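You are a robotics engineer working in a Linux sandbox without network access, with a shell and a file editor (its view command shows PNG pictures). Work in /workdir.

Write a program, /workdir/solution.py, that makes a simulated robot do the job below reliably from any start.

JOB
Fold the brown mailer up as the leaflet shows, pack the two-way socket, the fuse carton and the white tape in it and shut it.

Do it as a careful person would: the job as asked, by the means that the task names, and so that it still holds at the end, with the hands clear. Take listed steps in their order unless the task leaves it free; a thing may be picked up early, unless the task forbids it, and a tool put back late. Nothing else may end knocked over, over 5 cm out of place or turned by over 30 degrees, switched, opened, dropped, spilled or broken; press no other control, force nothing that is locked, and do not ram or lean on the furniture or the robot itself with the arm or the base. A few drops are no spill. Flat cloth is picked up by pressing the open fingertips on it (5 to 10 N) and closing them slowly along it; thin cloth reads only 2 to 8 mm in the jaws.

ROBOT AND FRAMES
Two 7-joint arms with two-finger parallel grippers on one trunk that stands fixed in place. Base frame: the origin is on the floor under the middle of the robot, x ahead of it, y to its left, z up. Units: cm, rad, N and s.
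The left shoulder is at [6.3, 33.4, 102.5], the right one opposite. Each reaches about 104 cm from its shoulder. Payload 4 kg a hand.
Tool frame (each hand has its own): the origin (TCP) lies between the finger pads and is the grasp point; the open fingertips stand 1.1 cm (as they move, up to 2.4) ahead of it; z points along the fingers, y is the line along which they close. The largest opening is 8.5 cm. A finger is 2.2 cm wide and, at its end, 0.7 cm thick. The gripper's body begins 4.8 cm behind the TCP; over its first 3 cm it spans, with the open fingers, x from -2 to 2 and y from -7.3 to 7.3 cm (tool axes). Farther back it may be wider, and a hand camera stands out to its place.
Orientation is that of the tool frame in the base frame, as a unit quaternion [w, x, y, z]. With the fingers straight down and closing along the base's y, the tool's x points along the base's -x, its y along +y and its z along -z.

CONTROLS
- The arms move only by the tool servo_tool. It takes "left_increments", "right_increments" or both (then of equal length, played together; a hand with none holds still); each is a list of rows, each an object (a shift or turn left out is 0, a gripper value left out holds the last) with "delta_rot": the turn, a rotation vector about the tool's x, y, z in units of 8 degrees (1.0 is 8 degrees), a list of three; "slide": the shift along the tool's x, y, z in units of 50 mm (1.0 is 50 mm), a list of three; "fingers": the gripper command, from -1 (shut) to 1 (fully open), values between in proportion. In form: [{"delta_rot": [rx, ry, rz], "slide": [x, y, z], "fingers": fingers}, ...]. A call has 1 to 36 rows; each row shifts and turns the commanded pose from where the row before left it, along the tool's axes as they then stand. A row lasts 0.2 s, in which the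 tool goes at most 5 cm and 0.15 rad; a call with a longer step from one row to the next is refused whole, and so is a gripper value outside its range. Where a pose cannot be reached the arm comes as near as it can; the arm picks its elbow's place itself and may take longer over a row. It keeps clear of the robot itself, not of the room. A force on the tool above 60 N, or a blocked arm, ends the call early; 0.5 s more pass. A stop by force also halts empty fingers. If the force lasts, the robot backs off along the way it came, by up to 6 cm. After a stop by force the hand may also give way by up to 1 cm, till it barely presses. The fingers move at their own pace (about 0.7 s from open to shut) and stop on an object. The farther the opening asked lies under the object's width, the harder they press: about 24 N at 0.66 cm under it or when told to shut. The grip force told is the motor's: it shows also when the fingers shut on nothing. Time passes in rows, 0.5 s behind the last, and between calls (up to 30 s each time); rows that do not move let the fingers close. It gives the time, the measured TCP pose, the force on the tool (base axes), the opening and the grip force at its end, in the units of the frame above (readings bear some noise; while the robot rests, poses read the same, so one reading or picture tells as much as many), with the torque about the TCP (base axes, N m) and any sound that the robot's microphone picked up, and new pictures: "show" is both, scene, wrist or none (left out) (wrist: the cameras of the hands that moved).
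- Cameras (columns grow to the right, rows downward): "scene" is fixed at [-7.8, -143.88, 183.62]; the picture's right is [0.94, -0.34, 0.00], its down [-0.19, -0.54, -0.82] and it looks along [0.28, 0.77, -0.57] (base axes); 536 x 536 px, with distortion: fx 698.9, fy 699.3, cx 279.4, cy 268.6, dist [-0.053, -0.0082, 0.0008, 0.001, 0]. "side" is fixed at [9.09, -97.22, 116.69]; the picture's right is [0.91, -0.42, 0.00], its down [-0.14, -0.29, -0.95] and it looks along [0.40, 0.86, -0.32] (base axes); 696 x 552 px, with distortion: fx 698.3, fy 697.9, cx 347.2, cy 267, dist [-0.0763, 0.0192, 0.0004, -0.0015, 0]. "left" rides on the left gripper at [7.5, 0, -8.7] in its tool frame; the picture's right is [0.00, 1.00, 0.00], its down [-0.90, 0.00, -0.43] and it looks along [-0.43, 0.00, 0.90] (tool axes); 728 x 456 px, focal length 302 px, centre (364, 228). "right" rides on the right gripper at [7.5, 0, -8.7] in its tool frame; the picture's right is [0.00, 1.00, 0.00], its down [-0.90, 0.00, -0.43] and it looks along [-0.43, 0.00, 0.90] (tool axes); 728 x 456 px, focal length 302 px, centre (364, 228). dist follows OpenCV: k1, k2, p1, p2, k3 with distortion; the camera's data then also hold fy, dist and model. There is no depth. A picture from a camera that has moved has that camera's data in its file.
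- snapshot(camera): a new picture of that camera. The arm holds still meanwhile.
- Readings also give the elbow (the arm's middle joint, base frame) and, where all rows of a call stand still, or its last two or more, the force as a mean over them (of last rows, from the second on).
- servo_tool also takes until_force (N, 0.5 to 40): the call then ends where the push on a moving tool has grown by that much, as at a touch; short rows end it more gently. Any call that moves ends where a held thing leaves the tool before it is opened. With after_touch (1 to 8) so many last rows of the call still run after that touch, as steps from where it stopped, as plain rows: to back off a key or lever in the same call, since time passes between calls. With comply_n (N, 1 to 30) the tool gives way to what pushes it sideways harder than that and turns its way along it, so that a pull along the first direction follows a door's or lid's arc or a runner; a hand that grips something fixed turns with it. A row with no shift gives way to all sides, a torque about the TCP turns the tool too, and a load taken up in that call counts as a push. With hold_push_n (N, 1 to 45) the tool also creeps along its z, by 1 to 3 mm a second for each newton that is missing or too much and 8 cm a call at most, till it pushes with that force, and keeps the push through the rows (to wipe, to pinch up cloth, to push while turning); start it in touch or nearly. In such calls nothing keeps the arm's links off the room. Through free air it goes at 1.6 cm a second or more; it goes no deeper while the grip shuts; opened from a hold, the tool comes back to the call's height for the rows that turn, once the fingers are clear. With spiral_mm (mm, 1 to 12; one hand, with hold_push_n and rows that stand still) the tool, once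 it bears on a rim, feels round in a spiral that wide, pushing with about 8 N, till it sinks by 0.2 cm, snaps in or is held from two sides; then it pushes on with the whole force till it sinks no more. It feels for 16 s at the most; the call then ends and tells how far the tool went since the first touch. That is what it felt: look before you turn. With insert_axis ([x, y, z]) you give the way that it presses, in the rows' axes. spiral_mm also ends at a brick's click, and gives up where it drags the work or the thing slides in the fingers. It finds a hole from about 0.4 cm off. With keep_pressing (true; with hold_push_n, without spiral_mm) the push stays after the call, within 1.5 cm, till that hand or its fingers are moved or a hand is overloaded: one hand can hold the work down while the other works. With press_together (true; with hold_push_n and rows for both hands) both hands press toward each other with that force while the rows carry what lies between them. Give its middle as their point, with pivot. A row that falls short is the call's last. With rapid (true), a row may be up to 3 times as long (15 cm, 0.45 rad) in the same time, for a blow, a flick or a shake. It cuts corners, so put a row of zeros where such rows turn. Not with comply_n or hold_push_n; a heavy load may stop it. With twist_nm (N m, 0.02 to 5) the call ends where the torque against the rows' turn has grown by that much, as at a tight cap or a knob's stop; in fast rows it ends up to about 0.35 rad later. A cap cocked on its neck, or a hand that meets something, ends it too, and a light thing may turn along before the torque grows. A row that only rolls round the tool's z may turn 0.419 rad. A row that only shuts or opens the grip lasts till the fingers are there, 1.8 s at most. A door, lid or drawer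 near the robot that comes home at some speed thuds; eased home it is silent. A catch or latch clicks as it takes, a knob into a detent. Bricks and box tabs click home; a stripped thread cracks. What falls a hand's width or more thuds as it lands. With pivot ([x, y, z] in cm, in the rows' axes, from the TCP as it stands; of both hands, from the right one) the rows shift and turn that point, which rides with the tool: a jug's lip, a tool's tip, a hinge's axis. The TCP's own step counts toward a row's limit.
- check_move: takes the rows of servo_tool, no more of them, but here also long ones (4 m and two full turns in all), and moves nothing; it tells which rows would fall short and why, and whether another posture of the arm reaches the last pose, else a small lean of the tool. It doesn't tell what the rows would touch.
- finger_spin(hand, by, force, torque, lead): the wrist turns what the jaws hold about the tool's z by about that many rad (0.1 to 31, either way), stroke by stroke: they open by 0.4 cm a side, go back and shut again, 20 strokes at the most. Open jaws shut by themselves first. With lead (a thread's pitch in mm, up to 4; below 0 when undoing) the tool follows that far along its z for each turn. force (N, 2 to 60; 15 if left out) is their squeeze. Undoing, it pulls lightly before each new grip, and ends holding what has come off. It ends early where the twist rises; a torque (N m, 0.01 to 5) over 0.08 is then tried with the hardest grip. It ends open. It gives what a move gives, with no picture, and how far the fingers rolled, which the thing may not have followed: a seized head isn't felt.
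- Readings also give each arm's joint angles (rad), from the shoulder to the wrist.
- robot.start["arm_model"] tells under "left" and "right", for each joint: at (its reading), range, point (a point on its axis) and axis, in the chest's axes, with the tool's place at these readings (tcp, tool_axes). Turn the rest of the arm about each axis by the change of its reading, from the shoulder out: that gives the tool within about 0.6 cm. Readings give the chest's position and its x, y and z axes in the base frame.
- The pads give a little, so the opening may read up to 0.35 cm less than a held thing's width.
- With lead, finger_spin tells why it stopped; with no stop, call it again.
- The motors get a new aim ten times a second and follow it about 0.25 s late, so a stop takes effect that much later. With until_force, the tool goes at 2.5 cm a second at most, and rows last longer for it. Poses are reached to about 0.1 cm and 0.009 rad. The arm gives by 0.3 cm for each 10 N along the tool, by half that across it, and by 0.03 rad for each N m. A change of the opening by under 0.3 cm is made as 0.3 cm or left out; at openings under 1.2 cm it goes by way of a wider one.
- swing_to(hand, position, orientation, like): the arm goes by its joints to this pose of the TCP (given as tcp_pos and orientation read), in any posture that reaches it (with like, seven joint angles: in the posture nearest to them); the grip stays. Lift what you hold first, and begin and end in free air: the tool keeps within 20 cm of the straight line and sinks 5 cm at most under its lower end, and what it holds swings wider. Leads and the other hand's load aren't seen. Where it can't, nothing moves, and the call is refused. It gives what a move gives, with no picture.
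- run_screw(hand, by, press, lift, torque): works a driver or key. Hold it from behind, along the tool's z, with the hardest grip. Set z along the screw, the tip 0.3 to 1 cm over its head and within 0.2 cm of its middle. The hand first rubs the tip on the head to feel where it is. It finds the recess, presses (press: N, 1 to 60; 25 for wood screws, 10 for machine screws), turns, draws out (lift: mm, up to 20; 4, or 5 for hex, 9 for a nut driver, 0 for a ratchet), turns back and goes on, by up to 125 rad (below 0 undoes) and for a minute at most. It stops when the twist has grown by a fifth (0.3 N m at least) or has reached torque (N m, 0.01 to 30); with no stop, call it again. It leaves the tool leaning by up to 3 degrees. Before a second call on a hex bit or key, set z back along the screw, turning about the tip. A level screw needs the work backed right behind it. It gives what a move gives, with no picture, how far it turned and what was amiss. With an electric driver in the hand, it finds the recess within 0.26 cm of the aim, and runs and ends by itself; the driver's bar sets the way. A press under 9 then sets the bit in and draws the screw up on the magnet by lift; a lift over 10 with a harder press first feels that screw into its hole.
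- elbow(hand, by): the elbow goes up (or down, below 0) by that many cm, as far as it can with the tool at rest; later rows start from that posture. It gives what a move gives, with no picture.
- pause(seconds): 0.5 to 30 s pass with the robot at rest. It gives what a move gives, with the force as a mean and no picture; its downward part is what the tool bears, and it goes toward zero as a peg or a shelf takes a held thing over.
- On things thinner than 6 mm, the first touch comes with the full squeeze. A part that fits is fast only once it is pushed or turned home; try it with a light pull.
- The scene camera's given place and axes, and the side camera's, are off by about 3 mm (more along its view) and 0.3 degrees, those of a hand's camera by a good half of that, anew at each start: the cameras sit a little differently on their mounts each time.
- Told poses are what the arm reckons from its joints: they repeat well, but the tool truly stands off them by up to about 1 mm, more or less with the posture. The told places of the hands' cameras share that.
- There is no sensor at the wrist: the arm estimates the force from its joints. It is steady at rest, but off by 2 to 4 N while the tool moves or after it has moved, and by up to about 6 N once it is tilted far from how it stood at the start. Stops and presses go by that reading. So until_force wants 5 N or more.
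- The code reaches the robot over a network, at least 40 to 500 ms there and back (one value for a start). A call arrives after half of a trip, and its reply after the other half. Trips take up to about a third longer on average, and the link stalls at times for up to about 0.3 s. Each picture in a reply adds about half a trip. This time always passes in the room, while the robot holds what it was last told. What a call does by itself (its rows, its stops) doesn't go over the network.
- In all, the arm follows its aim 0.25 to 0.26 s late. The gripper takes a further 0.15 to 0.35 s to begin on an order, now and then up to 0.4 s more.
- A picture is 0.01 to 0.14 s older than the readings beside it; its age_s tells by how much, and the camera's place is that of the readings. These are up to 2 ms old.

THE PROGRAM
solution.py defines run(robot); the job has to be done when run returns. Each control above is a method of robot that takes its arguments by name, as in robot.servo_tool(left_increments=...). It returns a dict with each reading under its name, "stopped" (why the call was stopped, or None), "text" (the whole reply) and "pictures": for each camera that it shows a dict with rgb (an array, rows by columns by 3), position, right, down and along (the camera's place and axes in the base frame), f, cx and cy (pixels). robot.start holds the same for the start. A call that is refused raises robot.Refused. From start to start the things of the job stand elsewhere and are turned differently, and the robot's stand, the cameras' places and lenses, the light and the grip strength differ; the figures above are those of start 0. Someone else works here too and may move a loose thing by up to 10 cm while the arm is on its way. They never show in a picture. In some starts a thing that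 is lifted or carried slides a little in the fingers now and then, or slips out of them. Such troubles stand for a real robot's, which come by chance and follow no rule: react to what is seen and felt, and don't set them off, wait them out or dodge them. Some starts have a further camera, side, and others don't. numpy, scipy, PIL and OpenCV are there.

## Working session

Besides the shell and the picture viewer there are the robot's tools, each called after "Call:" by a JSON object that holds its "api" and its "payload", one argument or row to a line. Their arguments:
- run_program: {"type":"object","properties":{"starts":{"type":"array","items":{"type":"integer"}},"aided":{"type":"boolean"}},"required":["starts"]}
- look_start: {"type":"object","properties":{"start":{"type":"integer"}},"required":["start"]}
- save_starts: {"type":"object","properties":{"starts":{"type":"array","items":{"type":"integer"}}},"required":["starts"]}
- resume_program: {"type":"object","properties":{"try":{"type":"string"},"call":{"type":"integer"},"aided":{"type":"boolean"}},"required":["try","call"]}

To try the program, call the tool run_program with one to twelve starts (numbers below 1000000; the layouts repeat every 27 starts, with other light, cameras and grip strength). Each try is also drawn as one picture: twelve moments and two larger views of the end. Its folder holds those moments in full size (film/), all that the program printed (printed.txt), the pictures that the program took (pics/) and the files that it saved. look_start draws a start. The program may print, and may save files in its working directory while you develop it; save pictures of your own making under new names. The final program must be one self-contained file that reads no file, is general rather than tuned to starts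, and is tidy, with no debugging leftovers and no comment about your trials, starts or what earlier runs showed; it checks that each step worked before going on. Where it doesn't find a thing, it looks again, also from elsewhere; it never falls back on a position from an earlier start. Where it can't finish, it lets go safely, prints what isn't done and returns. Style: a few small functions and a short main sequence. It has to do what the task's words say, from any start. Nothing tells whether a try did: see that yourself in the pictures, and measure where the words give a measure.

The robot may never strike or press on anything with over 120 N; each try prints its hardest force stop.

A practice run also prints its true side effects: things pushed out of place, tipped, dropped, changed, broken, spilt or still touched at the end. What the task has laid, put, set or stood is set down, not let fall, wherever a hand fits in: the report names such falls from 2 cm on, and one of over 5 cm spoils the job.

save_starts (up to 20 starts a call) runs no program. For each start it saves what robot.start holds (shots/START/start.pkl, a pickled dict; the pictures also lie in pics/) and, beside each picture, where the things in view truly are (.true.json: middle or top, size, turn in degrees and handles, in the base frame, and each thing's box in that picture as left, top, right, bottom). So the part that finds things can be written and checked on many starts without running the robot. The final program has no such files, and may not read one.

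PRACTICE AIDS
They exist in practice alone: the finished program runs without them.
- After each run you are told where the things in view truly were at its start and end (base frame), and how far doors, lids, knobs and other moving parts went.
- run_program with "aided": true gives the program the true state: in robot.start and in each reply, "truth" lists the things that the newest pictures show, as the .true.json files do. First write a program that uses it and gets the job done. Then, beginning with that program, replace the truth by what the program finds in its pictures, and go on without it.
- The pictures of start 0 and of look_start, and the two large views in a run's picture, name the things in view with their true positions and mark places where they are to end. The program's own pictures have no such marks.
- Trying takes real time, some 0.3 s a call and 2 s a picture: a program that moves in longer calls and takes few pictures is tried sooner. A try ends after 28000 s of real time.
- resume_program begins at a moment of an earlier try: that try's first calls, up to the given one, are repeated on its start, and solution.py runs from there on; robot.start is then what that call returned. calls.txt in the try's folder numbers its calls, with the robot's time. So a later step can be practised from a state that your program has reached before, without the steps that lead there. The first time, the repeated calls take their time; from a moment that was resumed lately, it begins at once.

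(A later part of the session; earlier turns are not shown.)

```bash
cd /workdir; sed -n 1,520p solution.py
```

```text
"""Folds the mailer, packs the socket, the fuse carton and the tape in it and shuts it."""
import re
from contextlib import contextmanager, suppress

import cv2
import numpy as np
from scipy.spatial.transform import Rotation as Rot

HANDS = {1: "right", -1: "left"}
FINGERS_DOWN = np.diag([1.0, -1.0, -1.0])
TABLE, FREE_AIR = 72.0, 80.5


class Failed(Exception):
    """A step that could not be done."""


def vec(*values):
    return np.array(values, float)


def sin(degrees):
    return np.sin(np.radians(degrees))


def cos(degrees):
    return np.cos(np.radians(degrees))


def wrap(degrees, period=360.0):
    return (degrees + period / 2) % period - period / 2


def turn2(degrees):
    return np.array([[cos(degrees), -sin(degrees)], [sin(degrees), cos(degrees)]])


def turn3(axis, degrees):
    return Rot.from_rotvec(np.radians(degrees) * np.asarray(axis, float)).as_matrix()


# ---------------------------------------------------------------- hand poses
# A pose is [x, y, z, lean x, lean y, heading, opening]: the point between the
# fingertips, how far the hand leans from upright (degrees), the side that its
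# camera is on (degrees) and the opening.

def pose(x, y, z, lean=(0, 0), heading=90, opening=0):
    return vec(x, y, z, *lean, heading, opening)


def shifted(p, dx=0, dy=0, dz=0, opening=None):
    return vec(p[0] + dx, p[1] + dy, p[2] + dz, *p[3:6], p[6] if opening is None else opening)


def tip_ahead(opening):
    """How far the fingertips stand ahead of the TCP."""
    return 2.4 - 5.7 * (cos(6) - np.sqrt(1 - (max(opening, 0) / 11.4 - sin(6)) ** 2))


def axes_of(p):
    return turn3((-p[4], p[3], 0), 1) @ turn3((0, 0, 1), p[5]) @ FINGERS_DOWN


def tool_of(p):
    axes = axes_of(p)
    return p[:3] - axes[:, 2] * tip_ahead(p[6]), axes


def pose_of(tip, axes, heading_near, opening):
    back = -axes[:, 2]
    lean = back[:2] / max(np.hypot(*back[:2]), 1e-9) * np.degrees(np.arccos(min(back[2], 1.0)))
    x = turn3((-lean[1], lean[0], 0), -1) @ axes[:, 0]
    heading = heading_near + wrap(np.degrees(np.arctan2(x[1], x[0])) - heading_near)
    return vec(*tip, *lean, heading, opening)


def read_tool(reply, side):
    w, x, y, z = reply[HANDS[side] + "_orientation"]
    return vec(*reply[HANDS[side] + "_tcp_pos"]), Rot.from_quat([x, y, z, w]).as_matrix()


class Frame:
    """A level frame on the table. Poses are written for the right hand and mirrored for the left."""

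    def __init__(self, x, y, z, yaw):
        self.origin, self.yaw = vec(x, y, z), yaw

    def points(self, local):
        return np.asarray(local, float) @ turn3((0, 0, 1), self.yaw).T + self.origin

    def local(self, points):
        return (np.asarray(points, float) - self.origin) @ turn3((0, 0, 1), self.yaw)

    def place(self, side, p):
        heading = p[5] if side > 0 else 180 - p[5]
        lean = turn2(self.yaw) @ (side * p[3], p[4])
        return vec(*self.points((side * p[0], p[1], p[2])), *lean, heading + self.yaw, p[6])

    def unplace(self, side, p):
        (u, v, z), lean, heading = self.local(p[:3]), turn2(-self.yaw) @ p[3:5], p[5] - self.yaw
        return vec(side * u, v, z, side * lean[0], lean[1], heading if side > 0 else 180 - heading, p[6])


class Kinematics:
    """One arm's joints, to choose postures and to know what it reaches."""

    def __init__(self, start, side):
        model, chest = start["arm_model"][HANDS[side]], vec(*start["chest position"])
        self.at, self.limits = vec(*model["at"]), np.array(model["range"])
        self.points, self.axes = np.array(model["point"]) + chest, np.array(model["axis"])
        self.tcp, self.tool = vec(*model["tcp"]) + chest, read_tool(start, side)[1]

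    def forward(self, q):
        turn, shift, points, axes = np.eye(3), np.zeros(3), [], []
        steps = Rot.from_rotvec(self.axes * (q - self.at)[:, None]).as_matrix()
        for point, axis, step in zip(self.points, self.axes, steps):
            points.append(turn @ point + shift)
            axes.append(turn @ axis)
            shift, turn = shift + turn @ (point - step @ point), turn @ step
        return turn @ self.tcp + shift, turn @ self.tool, np.array(points), np.array(axes)

    def solve(self, p):
        """Joint angles with the elbow up for a pose, or None if it is out of reach."""
        tcp, tool = tool_of(p)
        bearing = np.arctan2(*(tcp - self.points[0])[1::-1])
        rest = vec(-bearing, 0.6, 0, 1.5, 0, 1.1, 0)
        q = rest + vec(0, 0, 0, 0, 0, 0, np.clip(np.radians(p[5]) - bearing, -3, 3) * self.roll_sign())
        for i in range(60):
            at, axes_now, points, axes = self.forward(q)
            error = np.r_[(tcp - at) / 30, Rot.from_matrix(tool @ axes_now.T).as_rotvec()]
            jacobian = np.vstack([np.cross(axes, at - points).T / 30, axes.T])
            inverse = jacobian.T @ np.linalg.inv(jacobian @ jacobian.T + 1e-3 * np.eye(6))
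            step = inverse @ error
            if i < 45:
                step += (np.eye(7) - inverse @ jacobian) @ ((rest - q) * vec(0, 0.3, 0.3, 0, 0.1, 0.15, 0))
            q = np.clip(q + step * min(1, 0.4 / max(np.abs(step).max(), 1e-9)), *self.limits.T)
        return q if np.linalg.norm(error) < 0.01 else None

    def roll_sign(self):
        return -np.sign(self.axes[6] @ self.tool[:, 2])


class Arms:
    """Moves the hands through lists of poses and keeps track of what they were told."""

    def __init__(self, robot):
        self.robot, self.reply, self.clicks = robot, robot.start, 0
        self.kinematics = {side: Kinematics(robot.start, side) for side in HANDS}
        self.told = {side: pose(0, 0, 0, heading=0, opening=8.5) for side in HANDS}
        for side in HANDS:
            self.told[side] = self.measured(side)

    def note(self, reply):
        self.reply = reply
        self.clicks += str(reply.get("heard")).count("click")

    def reading(self, side, name):
        return np.array(self.reply[f"{HANDS[side]}_{name}"])

    def measured(self, side, turn=0):
        """A hand's pose, its heading within half a turn of the told one plus the given turn."""
        tcp, axes = read_tool(self.reply, side)
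        heading, opening = self.told[side][5:]
        return pose_of(tcp + axes[:, 2] * tip_ahead(opening), axes, heading + turn, opening)

    def lag(self, side):
        """How far the hand is from where it was told to be."""
        return (self.measured(side) - self.told[side])[:3]

    def from_shoulder(self, side, point):
        """The distance and the bearing of a point."""
        x, y = vec(*point[:2]) - self.kinematics[side].points[1][:2]
        return np.hypot(x, y), np.degrees(np.arctan2(y, x))

    def swing(self, side, p):
        """Goes by the joints to a pose in free air, in a posture with the elbow up."""
        p = shifted(p, opening=self.told[side][6])
        like = self.kinematics[side].solve(p)
        if like is None:
            raise Failed("a pose is out of reach")
        tcp, axes = tool_of(p)
        self.reply = self.robot.swing_to(hand=HANDS[side], position=tcp.tolist(), like=like.tolist(),
                                         orientation=np.roll(Rot.from_matrix(axes).as_quat(), 1).tolist())
        self.told[side] = p

    def settle(self):
        """Brings the elbows, which wander in the course of the work, back up and apart."""
        for side in HANDS:
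            with suppress(Failed, self.robot.Refused):
                self.swing(side, self.told[side])

    def unflip(self, side):
        """Brings a wrist that has gone over to its mirrored posture back: straightened, it turns in place."""
        if self.reading(side, "joint angles")[5] > 0:
            return
        start = self.told[side]
        for _ in range(3):
            straighter = self.reading(side, "joint angles") * vec(1, 1, 1, 1, 1, 0.4, 1)
            axes = self.kinematics[side].forward(straighter)[1]
            self.go(side, pose_of((50, start[1], start[2] + 8), axes, *start[5:]))
        self.swing(side, self.told[side])
        self.go(side, start)

    def steps(self, ways, step):
        """Cuts the ways, which have equally many poses, into steps that one row can make."""
        now = {side: self.told[side] for side in ways}
        for leg in zip(*ways.values()):
            goal = dict(zip(ways, leg))
            count = 1
            for side in ways:
                change = goal[side] - now[side]
                angle = np.hypot(*change[3:5]) + abs(change[5])
                length = np.linalg.norm(change[:3]) + 0.04 * np.hypot(*change[3:5]) + 0.2 * abs(change[6])
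                count = max(count, int(np.ceil(max(length / step, angle / 8, abs(change[6]) / 2) - 1e-6)))
            for i in range(1, count + 1):
                yield {side: now[side] + (goal[side] - now[side]) * i / count for side in ways}
            now = goal

    def move(self, ways, step=4.0, carrying=False, **options):
        """Runs {side: poses}. False if a wanted touch or the loss of what is carried ended it early."""
        steps = list(self.steps(ways, step))
        for first in range(0, len(steps), 36):
            rows, before = {HANDS[side] + "_increments": [] for side in ways}, dict(self.told)
            for poses in steps[first:first + 36]:
                for side, p in poses.items():
                    rows[HANDS[side] + "_increments"].append(row(self.told[side], p))
                    self.told[side] = p
            self.note(self.robot.servo_tool(**rows, **options))
            stop = self.reply["stopped"]
            if not stop and "out of reach" not in self.reply["text"]:
                for side in ways:
                    if self.told[side][2] > FREE_AIR:
                        self.told[side][:3] += 0.4 * self.lag(side)
                continue
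            wanted = self.told
            self.told = {side: self.measured(side, (before[side][5] - wanted[side][5]) / 2) for side in HANDS}
            slipped = re.search(r"row (\d+) \((\w+).*left the tool", stop or "")
            if slipped and slipped[2] not in [HANDS[side] for side in ways]:
                raise Failed("the mailer slid away under the hand that held it down")
            if slipped and not carrying:
                rest = [{**wanted, **poses} for poses in steps[first + int(slipped[1]):] or steps[-1:]]
                return self.move({side: [poses[side] for poses in rest] for side in HANDS}, step, **options)
            if slipped or "as much as was asked" in str(stop):
                return False
            raise Failed(stop or "a pose is out of reach")
        return True

    def go(self, side, *poses, **options):
        return self.move({side: poses}, **options)


def row(old, new):
    (tcp, axes), (next_tcp, next_axes) = tool_of(old), tool_of(new)
    return {"slide": (axes.T @ (next_tcp - tcp) / 5).tolist(),
            "delta_rot": (Rot.from_matrix(axes.T @ next_axes).as_rotvec(degrees=True) / 8).tolist(),
            "fingers": float(np.clip(new[6] / 4.25 - 1, -1, 1))}



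# ---------------------------------------------------------------- the blank
# Its frame has u to the right and v toward the lid, from the middle of the base.

CARD = 0.3
WALL_V, SIDE_U, EAR_U, WING_U = 5.65, 9.83, 9.48, 8.7
LID_V, TUCK_V, HEIGHT = 11.97, 22.93, 6.31
LID, HINGE_Z = TUCK_V - LID_V, HEIGHT + CARD / 2


def mirrored(half):
    return half + [(-u, v) for u, v in half[::-1]]


def make_panels():
    """name: (parent, a point on its crease, the way out from the crease, outline when flat)"""
    notch = [(1.1 * sin(a), -11.95 + 1.1 * cos(a)) for a in (15, 50, 90)]
    panels = {
        "base": (None, None, None, mirrored([(SIDE_U, -WALL_V), (SIDE_U, WALL_V)])),
        "front": ("base", (0, -WALL_V), (0, -1), mirrored(notch + [(9.55, -11.95), (9.55, -WALL_V)])),
        "back": ("base", (0, WALL_V), (0, 1), mirrored([(9.55, WALL_V), (9.55, LID_V)])),
        "lid": ("back", (0, LID_V), (0, 1), mirrored([(8.8, LID_V), (8.8, TUCK_V)])),
        "tuck": ("lid", (0, TUCK_V), (0, 1), mirrored([(8.3, TUCK_V), (8.3, 26.7), (7.7, 28.1), (6.3, 28.7)]))}
    ear = [(EAR_U, 5.95), (14.75, 5.95), (14.75, 10.2), (12.3, 11.6), (EAR_U, 11.7)]
    inner = [(16.81, 5.4), (22.95, 5.1), (22.95, 3.9), (23.2, 3.7), (23.2, 2.2), (22.95, 2.0)]
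    for s in HANDS:
        for name, parent, crease, outline in [
                ("front ear", "front", EAR_U, [(u, -v) for u, v in ear]),
                ("back ear", "back", EAR_U, ear),
                ("wing", "lid", WING_U, [(8.7, 12.25), (11, 13), (13, 15.2), (14.2, 17), (14.2, 20.45), (8.7, 22.4)]),
                ("outer", "base", SIDE_U, [(SIDE_U, -5.8), (16.14, -5.8), (16.14, 5.8), (SIDE_U, 5.8)]),
                ("top", ("outer", s), 16.14, [(16.14, -5.8), (16.81, -5.8), (16.81, 5.8), (16.14, 5.8)]),
                ("inner", ("top", s), 16.81, inner + [(u, -v) for u, v in inner[::-1]])]:
            panels[name, s] = (parent, (s * crease, 0), (s, 0), [(s * u, v) for u, v in outline])
    return panels


PANELS = make_panels()


def folded(name, angles, points=None, z=CARD / 2):
    """Where points of a panel (by default its outline) are, with the creases at these angles."""
    points = np.asarray(PANELS[name][3] if points is None else points, float)
    points = np.concatenate([points[..., :2], np.full(points.shape[:-1] + (1,), z)], -1)
    while name != "base":
        parent, crease, (du, dv), _ = PANELS[name]
        pivot = vec(*crease, CARD / 2)
        points = (points - pivot) @ turn3((dv, -du, 0), angles.get(name, 0)).T + pivot
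        name = parent
    return points


# ---------------------------------------------------------------- seeing

SOCKET, CARTON, TAPE = "two-way socket", "fuse carton", "white tape"
SIZES = {SOCKET: (6.2, 3.7, 2.1), CARTON: (6.6, 4.0, 1.8), TAPE: (4.6, 4.6, 1.8)}
SURE_SCORE, FAINT_SCORE = {SOCKET: 0.55, CARTON: 0.55, TAPE: 0.73}, 0.28


class Grid:
    """Square cells over a part of the table: x along the rows, y along the columns."""

    def __init__(self, low, high, cell):
        self.low, self.cell = vec(*low), cell
        self.x, self.y = np.mgrid[low[0]:high[0]:cell, low[1]:high[1]:cell]

    def points(self, height):
        return np.dstack([self.x, self.y, np.full(self.x.shape, TABLE + height)])

    def at(self, values, points):
        cells = np.clip(np.round((points[..., :2] - self.low) / self.cell), 0, vec(*values.shape) - 1).astype(int)
        return values[cells[..., 0], cells[..., 1]]

    def cover(self, outlines):
        return filled(self.x.shape, [((o[:, :2] - self.low) / self.cell)[:, ::-1] for o in outlines])

    def distance(self, mask):
        return cv2.distanceTransform((~mask).astype(np.uint8), cv2.DIST_L2, 5) * self.cell

    def away(self, point):
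        return np.hypot(self.x - point[0], self.y - point[1])


WORKPLACE = Grid((12, -60), (98, 64), 0.4)


def around(point, half, cell=0.25):
    return Grid(vec(*point[:2]) - half, vec(*point[:2]) + half + cell / 2, cell)


def filled(shape, outlines):
    mask = np.zeros(shape, np.uint8)
    for outline in outlines:
        cv2.fillPoly(mask, [np.round(np.clip(outline, -5e3, 5e3) * 16).astype(np.int32)], 1, shift=4)
    return mask > 0


class View:
    """A hand camera's picture, as colour features that are zero on the bare table."""

    def __init__(self, picture, opening):
        self.camera = picture
        r, g, b = np.log(picture["rgb"].astype(np.float32) + 8).transpose(2, 0, 1)
        down, across = np.indices(r.shape) - vec(picture["cy"], picture["cx"])[:, None, None]
        above_fingers = down < 17 + np.maximum(np.abs(across) - 20 - 14 * opening, 0) / 2
        self.clear = np.float32(above_fingers | (np.abs(across) < 10.5 * opening - 2) & (down < 150))
        green = cv2.GaussianBlur(g - (r + b) / 2, (0, 0), 2)
        lit = (self.clear > 0) & (g > np.log(35)) & (picture["rgb"][..., 0] < 252)
        table = lit & (green > np.percentile(green[lit], 88) - 0.025)
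        green, red, pale, blue = (f - np.median(f[table]) for f in (green, r - g, b + r - g, b - r))
        self.table = np.float32(lit & (green > -0.04) & (np.abs(red) < 0.09))
        self.card = np.clip(np.minimum((red - 0.12) / 0.07, (0.38 - red) / 0.03), -1, 1) * self.clear
        self.look = np.dstack([np.clip(pale, -1.2, 1.2), np.clip(2 * blue - 0.5, 0, 1)]) * self.clear[..., None]

    def pixels(self, points):
        offset = points - self.camera["position"]
        depth = np.maximum(offset @ self.camera["along"], 0.5)
        return np.stack([self.camera[centre] + self.camera["f"] * (offset @ self.camera[axis]) / depth
                         for centre, axis in (("cx", "right"), ("cy", "down"))], -1)

    def on(self, feature, grid, height, outside=0):
        return cv2.remap(feature, self.pixels(grid.points(height)).astype(np.float32), None, cv2.INTER_LINEAR,
                         borderValue=outside)


def item_template(name, yaw, cell):
    """How an item's top looks in View.look, and the part of that which lies well inside its outline."""
    length, width, _ = SIZES[name]
    count = int((length / 2 + 1.3) / cell)
    x, y = np.mgrid[-count:count + 1, -count:count + 1] * cell
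    u, v = x * cos(yaw) + y * sin(yaw), y * cos(yaw) - x * sin(yaw)
    radius, blue = np.hypot(u, v), 0 * u
    outside = radius - width / 2 if name == TAPE else np.maximum(np.abs(u) - length / 2, np.abs(v) - width / 2)
    if name == SOCKET:
        pale = np.where(np.hypot(np.abs(u) - 1.38, np.abs(v) - 0.9) < 0.3, -0.8, 0.45)
    elif name == CARTON:
        letters = (np.abs(u) < 2.6) & (np.abs(v - 0.75) < 0.6)
        pale, blue = np.where(v < -0.5, 0.65, 0.2 + 0.25 * letters), (v > -0.5) * (0.9 - 0.55 * letters)
    else:
        pale = np.where(radius < 1.35, -0.8, 0.55)
    pale, blue = np.where(outside < 0, pale, -0.25 * np.exp(-2 * np.abs(outside))), blue * (outside < 0)
    return cv2.GaussianBlur(np.dstack([pale, blue]).astype(np.float32), (0, 0), 0.13 / cell), outside < -0.4


def match_item(view, name, grid, yaws, floor, allowed=True):
    """The best (score, x, y, yaw) of an item in a part of a picture. Its outline and its markings count alike."""
    seen = cv2.GaussianBlur(view.on(view.look, grid, floor + SIZES[name][2]), (0, 0), 0.13 / grid.cell)
    seen += np.random.default_rng(0).normal(0, 0.03, seen.shape).astype(np.float32)
    matches = []
    for yaw in yaws[:1] if name == TAPE else yaws:
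        template, inside = item_template(name, yaw, grid.cell)
        half = len(template) // 2
        scores = np.where(allowed, np.pad(cv2.matchTemplate(seen, template, cv2.TM_CCOEFF_NORMED), half), 0)
        i, j = np.unravel_index(scores.argmax(), scores.shape)
        patch = np.pad(seen, ((half, half), (half, half), (0, 0)))[i:i + len(template), j:j + len(template)]
        markings = cv2.matchTemplate(patch[inside][None], template[inside][None], cv2.TM_CCOEFF_NORMED).item()
        matches.append(((scores[i, j] + markings) / 2, grid.x[i, j], grid.y[i, j], yaw))
    return max(matches)


def find_item(views, name, grid=WORKPLACE, floor=0.0, allowed=True, least=None):
    """The item's frame in the picture that shows it best, or None."""
    matches = []
    for view in views:
        _, *place, yaw = match_item(view, name, grid, np.arange(0, 360, 12), floor, allowed)
        matches.append(match_item(view, name, around(place, 6, 0.1), yaw + np.arange(-10, 11, 2), floor))
    score, x, y, yaw = max(matches)
    return Frame(x, y, TABLE + floor, yaw) if score > (least or SURE_SCORE[name]) else None


def outlines(frame, angles):
    """The faces of all panels, in the base frame."""
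    return [frame.points(folded(name, angles, z=z)) for name in PANELS for z in (0, CARD)]


def cover(views, frame, angles):
    """How well the mailer's shape covers the brown in the pictures: (brown less other pixels, all pixels)."""
    shape = outlines(frame, angles)
    masks = [filled(view.card.shape, [view.pixels(o) for o in shape]) for view in views]
    return (sum(view.card[mask].sum() for view, mask in zip(views, masks)),
            sum(view.clear[mask].sum() for view, mask in zip(views, masks)))


def fit_mailer(views, frame, angles, free=()):
    """The frame and the angles of the free creases at which the mailer's shape fits the pictures best."""
    def changed(by):
        return (Frame(*(frame.origin + (*by[:2], 0)), frame.yaw + 4 * by[2]),
                {**angles, **{name: angles.get(name, 0) + 12 * turn for name, turn in zip(free, by[3:])}})

    def score(by):
        return cover(views, *changed(by))[0] - 15 * np.abs(by[3:]).sum()
    units = np.eye(3 + len(free))
    by, best = 0 * units[0], -np.inf
    for step, ways in [(0.8, units), (0.4, units), (6.4, units[3:]), (3.2, units[3:]), (1.6, units[3:]),
                       *[(0.8 / 2 ** i, units) for i in range(5)]]:
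        while True:
            near = [by, *(by + step * ways), *(by - step * ways)]
            top, trial = max(zip(map(score, near), near), key=lambda pair: pair[0])
            if top <= best:
                break
            by, best = trial, top
    return changed(by)


def find_blank(views):
    """The frame of the flat blank, or None."""
    grid, best = WORKPLACE, (-np.inf,)
    brown = sum(view.on(view.card, grid, CARD) for view in views)
    brown /= np.maximum(sum(view.on(view.clear, grid, CARD) for view in views), 1)
    patch = around((0, 0), 32, grid.cell)
    for yaw in range(-180, 180, 4):
        inside = patch.cover(outlines(Frame(0, 0, 0, yaw), {}))
        kernel = 2 * np.float32(inside) - (patch.distance(inside) < 2)
        score = cv2.filter2D(brown, -1, kernel, borderType=cv2.BORDER_CONSTANT)
        cell = np.unravel_index(score.argmax(), score.shape)
        best = max(best, (score[cell], grid.x[cell], grid.y[cell], yaw))
    frame, _ = fit_mailer(views, Frame(*best[1:3], TABLE, best[3]), {})
    score, area = cover(views, frame, {})
    return frame if score > 0.7 * area else None


# ---------------------------------------------------------------- acting and checking

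SLACK, LID_SLACK, SPREADS = 20, 7, (24, 16, 32)


class Job:
    """The hands, the items, the mailer's frame and the angles at which its creases were last seen."""

    def __init__(self, robot):
        self.robot, self.arms = robot, Arms(robot)
        self.box, self.room, self.inside, self.items, self.angles, self.held = None, None, None, {}, {}, {}

    def angle(self, name):
        return self.angles.get(name, 0)

    def walled(self):
        return self.angle(("outer", -1)) > 70

    def shift_box(self, by):
        self.box = Frame(*(self.box.origin + by), self.box.yaw)

    def go(self, side, *poses, **options):
        return self.arms.go(side, *[self.box.place(side, p) for p in poses], **options)

    def both(self, ways, **options):
        return self.arms.move({side: [self.box.place(side, p) for p in way] for side, way in ways.items()}, **options)

    def view(self, side):
        picture = self.robot.snapshot(camera=HANDS[side])["pictures"][HANDS[side]]
        return View(picture, self.arms.reading(side, "width"))

    def look(self):
        """Pictures of the mailer from both sides."""
        eye = pose(17, 5, 30, (35, 0), 0) if self.walled() else pose(21, 0, 28, (18, 0), 0)
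        for side in HANDS:
            self.park(side, None)
        self.both({side: [pose(27, -3, 20, heading=0), eye] for side in HANDS})
        views = [self.view(side) for side in HANDS]
        self.arms.settle()
        self.both({side: [pose(27, -3, 20, heading=0)] for side in HANDS})
        return views
```

```bash
cd /workdir; sed -n 520,960p solution.py
```

```text
        return views

    def wait(self, seconds):
        self.arms.note(self.robot.pause(seconds=seconds))

    def hold(self, side, p, depth=1.6, via=()):
        """Presses the card onto the table, without a sideways push."""
        touch = shifted(p, dz=CARD + 1.1 * sin(np.hypot(*p[3:5])))
        self.go(side, *via, shifted(touch, dz=8), shifted(touch, dz=0.8))
        self.held[side] = touch
        self.go(side, shifted(touch, dz=-depth), step=0.6)
        push = self.arms.reading(side, "force")
        self.arms.go(side, shifted(self.arms.told[side], *0.06 * push[:2]))

    def let_go(self, side, height=8):
        touch = self.held.pop(side)
        touch[6] = min(1.2 * touch[6], 8.5)
        self.go(side, touch, shifted(touch, dz=1.5), shifted(touch, dz=height))

    def park(self, side, heading, opening=0):
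        """Takes a hand out beside the box, where it has room to turn."""
        now = self.box.unplace(side, self.arms.told[side])
        self.go(side, pose(27, now[1], max(now[2], 10), now[3:5] * (0.5, 0), min(now[5], 245), now[6]),
                pose(27, -3, 12, (0, 0), np.clip(now[5], 150, 240), opening))
        self.arms.unflip(side)
        if heading is not None:
            self.go(side, pose(27, -3, 12, (0, 0), heading, opening))


def stand_by(job):
    job.arms.move({side: [pose(38, -46 * side, 104, heading=0)] for side in HANDS})
    job.arms.settle()


def survey(job, spread):
    """Pictures of the whole workplace."""
    views = []
    for x, lean in ((48, 0), (55, -28)):
        job.arms.move({side: [pose(x, -spread * side, 110, (lean, 0), 0)] for side in HANDS})
        views += [job.view(side) for side in HANDS]
    stand_by(job)
    return views


def set_down(job, side, p, gap=1.0):
    """Lowers what is held until it stands, and lets go of it. False if it was lost on the way."""
    arms = job.arms
    width = float(arms.reading(side, "width"))
    if not arms.go(side, shifted(p, dz=-0.1), step=0.4, carrying=True, until_force=7):
        p = arms.told[side]
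    kept = "left the tool" not in str(arms.reply["stopped"])
    arms.go(side, *[shifted(p, opening=min(width + gap, 8.5))] * 5)
    arms.go(side, shifted(arms.told[side], dz=4), step=1.5)
    return kept


def clear_hands(job):
    """Sets down or lets go of whatever the hands have, and draws them back."""
    for side in HANDS:
        now, width = job.arms.told[side], float(job.arms.reading(side, "width"))
        with suppress(Failed, job.robot.Refused):
            if side in job.held:
                job.let_go(side)
            elif now[6] == 0 and width > 2:
                set_down(job, side, vec(*now[:2], TABLE + 0.8, *now[3:]))
            else:
                now = shifted(now, opening=min(width + 1.5, 8.5) if width > 0.15 else 0)
                job.arms.go(side, now, now, now, shifted(now, *(-6 * axes_of(now)[:, 2] + (0, 0, 3))), step=1.5)


@contextmanager
def trying(job):
    """Ends a step that goes wrong with the hands clear, so that it can be looked at and tried again."""
    try:
        yield
    except (Failed, job.robot.Refused) as trouble:
        print("Trouble:", trouble)
        clear_hands(job)


def find_mailer(job, wanted):
    """The mailer's frame and the angles of its creases, seen from close by or else from high up."""
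    def fitted(guess):
        frame, seen = fit_mailer(views, job.box, guess, [*{"lid": 0, **wanted}])
        return *cover(views, frame, seen), frame, seen
    hoped = {**job.angles, **wanted}
    lids = job.angle("lid"), hoped.get("lid", 0)
    for look in (job.look, lambda: survey(job, SPREADS[0])):
        views = look()
        fit = fitted(hoped)
        score, area, frame, seen = fit if bent(fit[3], wanted) else max(fit, fitted(job.angles), key=lambda f: f[0])
        if score > (0.6 if job.walled() else 0.8) * area and min(lids) - 35 < seen["lid"] < max(lids) + 35:
            return frame, seen
    raise Failed("the mailer does not lie as it should")


def bent(seen, wanted):
    return all(seen[name] > angle - (LID_SLACK if name == "lid" else SLACK)
               for name, angle in wanted.items() if angle > 45)


def stands_as(job, wanted):
    """Looks at the mailer and notes where it is. True if its folds stand at the wanted angles."""
    frame, seen = find_mailer(job, wanted)
    if not job.walled() or np.linalg.norm(frame.origin - job.box.origin) > 0.7 or abs(frame.yaw - job.box.yaw) > 2.5:
        job.box = frame
    job.angles = {**job.angles, **wanted} if bent(seen, wanted) else seen
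    return bent(seen, wanted)


def fold(job, action, wanted, *side):
    """Does a step until it is seen to be done. One that was cut short is always given a second go."""
    for attempt in range(3):
        finished = False
        with trying(job):
            action(job, *side)
            finished = True
        if stands_as(job, wanted) and (finished or attempt):
            return
    raise Failed("the card does not stay as it should")


# ---------------------------------------------------------------- making room

FOLD_X, PIVOT_V = 44, 4.2
UPRIGHT_REACH, FULL_REACH = 69.5, 85
GRIP_Z, CARRY = {SOCKET: 0.65, CARTON: 0.65, TAPE: 0.95}, 2.7
HAND_ROOM = [(-25.5, 25.5, -13, 13), (-30.3, 30.3, -5, 4.5), (-33, 0, 13, 29), (0, 10, -19, 0), (-18, 18, 0, 29)]


def rectangle(u0, u1, v0, v1):
    return vec((u0, v0, 0), (u1, v0, 0), (u1, v1, 0), (u0, v1, 0))


def radius_of(name):
    return np.hypot(*SIZES[name][:2]) / 2 * (0.75 if name == TAPE else 1)


def inside_table(bare):
    """How far each cell lies inside the table's top, which is spanned by the large patches of it that lie bare."""
    grid = WORKPLACE
    labels = cv2.connectedComponents(np.uint8(bare))[1]
    large = bare & (np.bincount(labels.ravel())[labels] * grid.cell ** 2 > 150)
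    top = grid.cover([cv2.convexHull(np.c_[grid.x[large], grid.y[large]].astype(np.float32))[:, 0]])
    return grid.distance(np.pad(~top[1:-1, 1:-1], 1, constant_values=True))


class Scene:
    """The blank, the items, the table's top (unless it is known) and the room that other things leave on it."""

    def __init__(self, views, inside):
        grid = WORKPLACE
        self.blank = find_blank(views)
        if not self.blank:
            raise Failed("the flat mailer is not in sight")
        covered = grid.distance(grid.cover(outlines(self.blank, {}))) < 1.5
        bare = np.max([cv2.blur(view.on(view.table, grid, 0), (3, 3)) for view in views], 0) > 0.5
        bare = grid.distance(grid.distance(~bare) > 1) < 1.1
        labels = cv2.connectedComponents(np.uint8(bare | covered))[1]
        bare &= labels == grid.at(labels, self.blank.origin)
        self.inside = inside_table(bare) if inside is None else inside
        self.near_edge = grid.x[(self.inside > 0) & (np.abs(grid.y) < 10)].min()
        self.items = {name: find_item(views, name, allowed=self.inside > 0) for name in SIZES}
        for name, item in self.items.items():
            if not item:
                raise Failed(f"the {name} is not in sight")
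            covered |= grid.away(item.origin) < 5.5
        others = (self.inside > 1.2) & ~bare & ~covered
        self.room = grid.distance(others & (cv2.blur(np.float32(others), (3, 3)) > 0.7))


def swept(frames):
    return WORKPLACE.cover([frame.points(folded(name, {})) for frame in frames for name in PANELS])


def plan_way(scene):
    """The frames through which the blank slides to a place where it can be folded, lid away from the robot."""
    start = scene.blank
    turn, least = wrap(-90 - start.yaw), min(0.8, scene.room[swept([start])].min())
    # The finger that lifts the front wall must come down either well on the table or well off it.
    places = scene.near_edge + np.r_[7.4, 8, 13.5:max(FOLD_X + 3 - scene.near_edge, 0):0.5]
    for x in sorted(places, key=lambda x: abs(x - FOLD_X)):
        if scene.room[swept([Frame(x, 0, TABLE, -90)])].min() < 1.5:
            continue
        goal = vec(x + PIVOT_V, 0, TABLE)
        for bulge in (0, 3, 6, 9):
            way = []
            for k in np.linspace(0, 1, 16 + int(abs(turn) / 4)):
                pivot = goal + (1 - k) ** 2 * (start.points((0, PIVOT_V, 0)) - goal)
                about = Frame(pivot[0] - bulge * sin(180 * k), *pivot[1:], -90 - (1 - k) * turn)
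                way.append(Frame(*about.points((0, -PIVOT_V, 0)), about.yaw))
            if scene.room[swept(way)].min() >= least:
                return way
    raise Failed("there is no room to fold the mailer")


def read_scene(job):
    """The scene and the blank's way through it, seen from one place after another until there is one."""
    for spread in SPREADS:
        try:
            scene = Scene(survey(job, spread), job.inside)
            return scene, plan_way(scene)
        except Failed as error:
            trouble = error
    raise trouble


def in_box(job, item):
    return job.walled() and np.all(np.abs(job.box.local(item.origin)[:2]) < (SIDE_U, WALL_V))


def hover_in_box(job, side, name, item):
    """A hand over an item that lies in the box, closing about along the box."""
    turn = 0 if name == TAPE else wrap(item.yaw - job.box.yaw - 90, 180)
    opening = SIZES[name][1 if abs(turn) <= 45 else 0] + (0.6 if name == TAPE else 1.2)
    return pose(*item.origin[:2], TABLE + 9, (0, 0), job.box.yaw + 90 + 180 * side + wrap(turn, 90), opening)


def hover_pose(job, side, name, item, also, crosswise):
    """A hand over an item, its camera on the side with more room. Far off, it leans about its closing line."""
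    def camera_room(heading):
        camera = item.origin[:2] + 8 * vec(cos(heading), sin(heading))
        return min(WORKPLACE.at(job.room, camera), camera[0] - 15, 12) - abs(heading - bearing) / 90
    far, bearing = job.arms.from_shoulder(side, item.origin)
    yaw, opening = bearing if name == TAPE else item.yaw, SIZES[name][1] + 2.4
    if far > UPRIGHT_REACH:
        crosswise = abs(wrap(yaw - bearing, 180)) > 45
    if crosswise:
        yaw, opening = yaw + 90, 8.5
    bearings = vec(bearing, *[job.arms.from_shoulder(side, point)[1] for point in also])
    headings = [bearing + wrap(yaw + half - bearing) for half in (0, 180)]
    heading = max((h for h in headings if np.abs(h - bearings).max() < 155), key=camera_room)
    lean = max(far - UPRIGHT_REACH, 0) / -0.6 / cos(heading - bearing) * vec(cos(heading), sin(heading))
    return pose(*item.origin[:2], TABLE + 9, lean, heading, opening)


def corner_way(start, goal, z):
    """From above one place to above another, keeping near the robot, clear of what stands at the back."""
    far, near = (start, goal) if start[0] > goal[0] else (goal, start)
    return [vec(*start[:2], z, *start[3:]), vec(near[0], far[1], z, *near[3:]), vec(*goal[:2], z, *goal[3:])]


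def look_closely(job, side, name):
    """The item under a hovering hand. Where it was just seen a faint match will do, as under a lamp's glare."""
    views, known = [job.view(side)], job.items[name].origin
    grid = around(known, 16)
    return (find_item(views, name, grid)
            or find_item(views, name, grid, allowed=grid.away(known) < 1.2, least=FAINT_SCORE))


def pick(job, side, name, also):
    """Takes an item off the table, crosswise if a finger finds no room. False if it is not there or not held."""
    arms, crosswise = job.arms, False
    for _ in range(5):
        item = job.items[name]
        hover = (hover_in_box(job, side, name, item) if in_box(job, item)
                 else hover_pose(job, side, name, item, also, crosswise))
        if np.linalg.norm(arms.told[side][:2] - hover[:2]) > 12 or abs(arms.told[side][5] - hover[5]) > 30:
            arms.go(side, *corner_way(arms.told[side], hover, TABLE + 16))
        arms.go(side, hover)
        seen = look_closely(job, side, name)
        if not seen or arms.from_shoulder(side, seen.origin)[0] > FULL_REACH:
            return False
        job.items[name], turn = seen, 0 if name == TAPE else wrap(seen.yaw - item.yaw, 180)
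        if np.linalg.norm(seen.origin - item.origin) > 1.2 or abs(turn) > 10:
            continue
        height = max(GRIP_Z[name], 0.15 + 1.1 * sin(np.hypot(*hover[3:5])))
        grip = pose(*seen.origin[:2], TABLE + height, hover[3:5], hover[5] + turn, hover[6])
        arms.go(side, shifted(grip, dz=2.8))
        if arms.go(side, grip, step=0.5, until_force=9):
            arms.go(side, *[shifted(grip, opening=0)] * 4)
            lifted = shifted(grip, dz=CARRY, opening=0)
            if arms.reading(side, "width") > 1.2 and arms.go(side, lifted, step=1, carrying=True):
                return True
        else:
            crosswise = not crosswise
        arms.go(side, *[shifted(arms.told[side], opening=hover[6])] * 4)
    return False


def carry(job, side, name, goal):
    """Takes the held item low over the table to a place, round the other things. False if it is lost."""
    def effort(end):
        return grid.at(cost, np.linspace(end[:2], bends, 30)).mean(0) * np.linalg.norm(bends - end[:2], axis=1)
    grid, held = WORKPLACE, job.arms.told[side]
    far = grid.away(job.arms.kinematics[side].points[1])
    margins = [2 * (job.room - 10), 3 * (job.inside - 4), 2 * (UPRIGHT_REACH - far), 3 * (far - 30), 3 * (grid.x - 27)]
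    margins += [grid.away(item.origin) - 9 for other, item in job.items.items() if other != name]
    cost, bends = 1 + np.sum(np.minimum(margins, 0) ** 2, 0), np.c_[grid.x[::4, ::4].ravel(), grid.y[::4, ::4].ravel()]
    bend = bends[np.argmin(effort(held) + effort(goal))]
    return job.arms.go(side, vec(*bend, *held[2:]), vec(*goal[:2], *held[2:]), step=2, carrying=True)


def find_spot(job, scene, name, keep_out):
    """A hand, and a place out of the way to which it can take the item."""
    grid, item = WORKPLACE, scene.items[name]
    margins = [keep_out - radius_of(name) - 0.7, scene.room - 7, scene.inside - 2.5, grid.x - 27]
    margins += [grid.away(other.origin) - 9 for other in scene.items.values() if other is not item]
    sides = sorted(HANDS, key=lambda side: job.arms.from_shoulder(side, item.origin)[0])
    for side in sides:
        far = grid.away(job.arms.kinematics[side].points[1])
        margin = np.min(margins + [67 - far, far - 28], 0)
        if job.arms.from_shoulder(side, item.origin)[0] < FULL_REACH and margin.max() > 0:
            merit = np.minimum(margin, 0.8) + np.minimum(scene.inside, 6) / 4 - grid.away(item.origin) / 1e3
            cell = np.unravel_index(np.argmax(merit * (margin > 0)), far.shape)
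            return side, vec(grid.x[cell], grid.y[cell])
    on_the_blank = [scene.blank.points((0, v, 0))[:2] for v in (0, 9, 18)]
    return sides[0], min(on_the_blank, key=lambda p: abs(p[0] - 40) + abs(p[1]))


def move_item(job, scene, name, keep_out):
    side, spot = find_spot(job, scene, name, keep_out)
    with trying(job):
        if pick(job, side, name, [spot]) and carry(job, side, name, spot):
            set_down(job, side, shifted(job.arms.told[side], dz=-CARRY), 1.6)
    job.arms.go(side, shifted(job.arms.told[side], dz=8, opening=6))
    job.arms.go(side, *corner_way(job.arms.told[side], pose(38, -46 * side, 0, heading=0), TABLE + 20))


def in_corner(frame, corner, side, z=-0.25, gap=0):
    """The shut fingertips in a corner between a side wall and an ear."""
    along, across = abs(sin(frame.yaw)), abs(cos(frame.yaw))
    u, v = 14.75 + 1.1 * along + 0.65 * across + gap, 5.8 + 1.1 * across + 0.65 * along + gap
    return pose(*frame.points((side * corner[0] * u, side * corner[1] * v, z)), heading=-90 * side)


def choose_corner(arms, way):
    """The two opposite corners by which the hands take the blank farthest, and that part of the way."""
    def usable(corner):
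        tips = np.array([[in_corner(frame, corner, side)[:2] for side in HANDS] for frame in way])
        slants = np.abs(np.degrees(np.arctan2(*((tips[:, 0] - tips[:, 1]) * (1, -1)).T)))
        reach = [max(arms.from_shoulder(side, tip)[0] for side, tip in zip(HANDS, both)) for both in tips]
        return np.argmin([*(slants < 72) & np.less(reach, UPRIGHT_REACH + 2), False]), -slants.max()
    corner = max([(1, 1), (1, -1), (-1, 1), (-1, -1)], key=usable)
    return corner, way[:usable(corner)[0]]


def slide_blank(job, way):
    """Pushes the blank along its way with a fingertip in each of two opposite corners."""
    def tips(frames, *place):
        return {side: [in_corner(frame, corner, side, *place) for frame in frames] for side in HANDS}
    corner, way = choose_corner(job.arms, way)
    if len(way) < 2:
        raise Failed("the blank is out of reach")
    job.arms.move(tips(way[:1], 13, 1))
    start, _ = fit_mailer([job.view(side) for side in HANDS], way[0], {})
    if np.linalg.norm(start.origin - way[0].origin) > 1.5 or abs(start.yaw - way[0].yaw) > 4:
        return
    job.arms.move(tips([start], 1.2, 1))
    job.arms.move(tips([start], -0.25, 1), step=0.5)
    job.arms.move(tips([start, *way[1:]]), step=0.8)
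    job.arms.move(tips(way[-1:], 0.3, 1))
    job.arms.move(tips(way[-1:], 8, 1), step=2)
    job.box = way[-1]


def lay_out(job):
    """Takes the items out of the way and slides the blank to where it is folded."""
    arms = job.arms
    arms.move({side: [pose(*arms.told[side][:2], 110, heading=arms.told[side][5])] for side in HANDS})
    for side in sorted(HANDS, key=lambda side: abs(arms.told[side][1])):
        arms.swing(side, pose(48, -24 * side, 110, heading=0))
    for _ in range(16):
        scene, way = read_scene(job)
        job.room, job.inside, job.items = scene.room, scene.inside, scene.items
        keep_out = WORKPLACE.distance(swept(way) | WORKPLACE.cover([way[-1].points(rectangle(*r)) for r in HAND_ROOM]))
        in_the_way = [name for name, item in scene.items.items()
                      if WORKPLACE.at(keep_out, item.origin) < radius_of(name)
                      or min(arms.from_shoulder(side, item.origin)[0] for side in HANDS) > UPRIGHT_REACH - 0.5]
        if in_the_way:
            move_item(job, scene, in_the_way[0], keep_out)
        elif job.box and np.linalg.norm(scene.blank.origin - job.box.origin) < 1 and job.box.yaw == -90 \
                and abs(wrap(scene.blank.yaw + 90)) < 2.5:
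            job.box = scene.blank
            return
        else:
            with trying(job):
                slide_blank(job, way)
            stand_by(job)
    raise Failed("the mailer could not be laid out")


# ---------------------------------------------------------------- folding

def jaw(u, v, z, lean, heading, opening):
    """The pose that puts the inner tip edge of one finger (the one at heading - 90) on a point."""
    p = pose(u, v, z, lean, heading, opening)
    p[:3] -= opening / 2 * axes_of(p)[:, 1]
    return p


def aimed(back, closing, heading_near):
    """Lean and heading of a hand whose body lies toward `back` and which closes about along `closing`."""
    z = -vec(*back) / np.linalg.norm(back)
    y = vec(*closing) - z * (z @ closing)
    y /= np.linalg.norm(y)
    p = pose_of(np.zeros(3), np.c_[np.cross(y, z), y, z], heading_near, 0)
    return p[3:5], p[5]


def arc(first, last, step=8):
    return np.linspace(first, last, int(np.ceil(abs(last - first) / step)) + 1)


def prise_up(job, side, crease, out, width, overlap, angle):
    """Lifts a flat panel's edge by the friction of a pad pushed against it, and feels where the blank lies."""
    way = vec(cos(out), sin(out))

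    def pad(reach, z):
        return jaw(*(vec(*crease) + way * reach), z - 0.05, way * (3.5 + 2 * min(z, 5.5)), out + 90, 8.5)
    outward = job.box.points((side * way[0], way[1], 0)) - job.box.origin
    job.go(side, shifted(pad(width + 1.2, 0), dz=8), shifted(pad(width + 1.2, 0), dz=0.8))
    if not job.go(side, *[shifted(pad(reach, 0), dz=-0.2) for reach in (width + 1.2, width - overlap)],
                  step=0.4, until_force=32):
        raise Failed("something is in the finger's way")
    farther, holder = job.arms.lag(side) @ outward - overlap, job.arms.measured(-side)
    job.shift_box(max(farther, 0) * outward)
    job.go(side, *[pad(width * cos(a) - overlap, width * sin(a)) for a in arc(0, angle, 5)], step=0.3)
    job.wait(3)
    job.go(side, pad(width * cos(angle) + 0.3, width * sin(angle)), pad(width + 1.2, width * sin(angle)), step=0.6)
    if farther > 0.15 - overlap:
        job.shift_box((min(farther, 0) + (job.arms.measured(-side) - holder)[:3] @ outward) * outward)


def fold_front(job):
    """Bends the front wall far over, so that it springs back to upright."""
    def pad(a, r=5.2):
        return jaw(7.5, -WALL_V - r * cos(a) - 0.15 * sin(a), 0.15 + r * sin(a) - 0.15 * cos(a), (0, -22), 0, 3)
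    job.park(-1, 90, 8.5)
    job.park(1, 0, 8.5)
    job.hold(-1, pose(1.6, 3, 0, (0, 22), 90, 8.5), depth=1.3)
    if job.angle("front") < 55:
        prise_up(job, 1, (2.6, -WALL_V), -90, 6.3, 1.15, 33)
    else:
        job.go(1, shifted(pad(12, 7.6), dz=8))
    job.go(1, pad(12, 7.6), pad(3, 7.4))
    job.go(1, pad(3, 6), pad(12, 5.6), pad(26, 5.5), pad(42, 5.3), *map(pad, arc(50, 130)), step=0.7)
    job.go(1, *map(pad, arc(130, 158)), step=0.2)
    job.wait(10)
    job.go(1, *map(pad, arc(158, 80)), step=1)
    job.go(1, shifted(pad(80), dz=4), pose(20, -2, 12, heading=45, opening=8.5))
```

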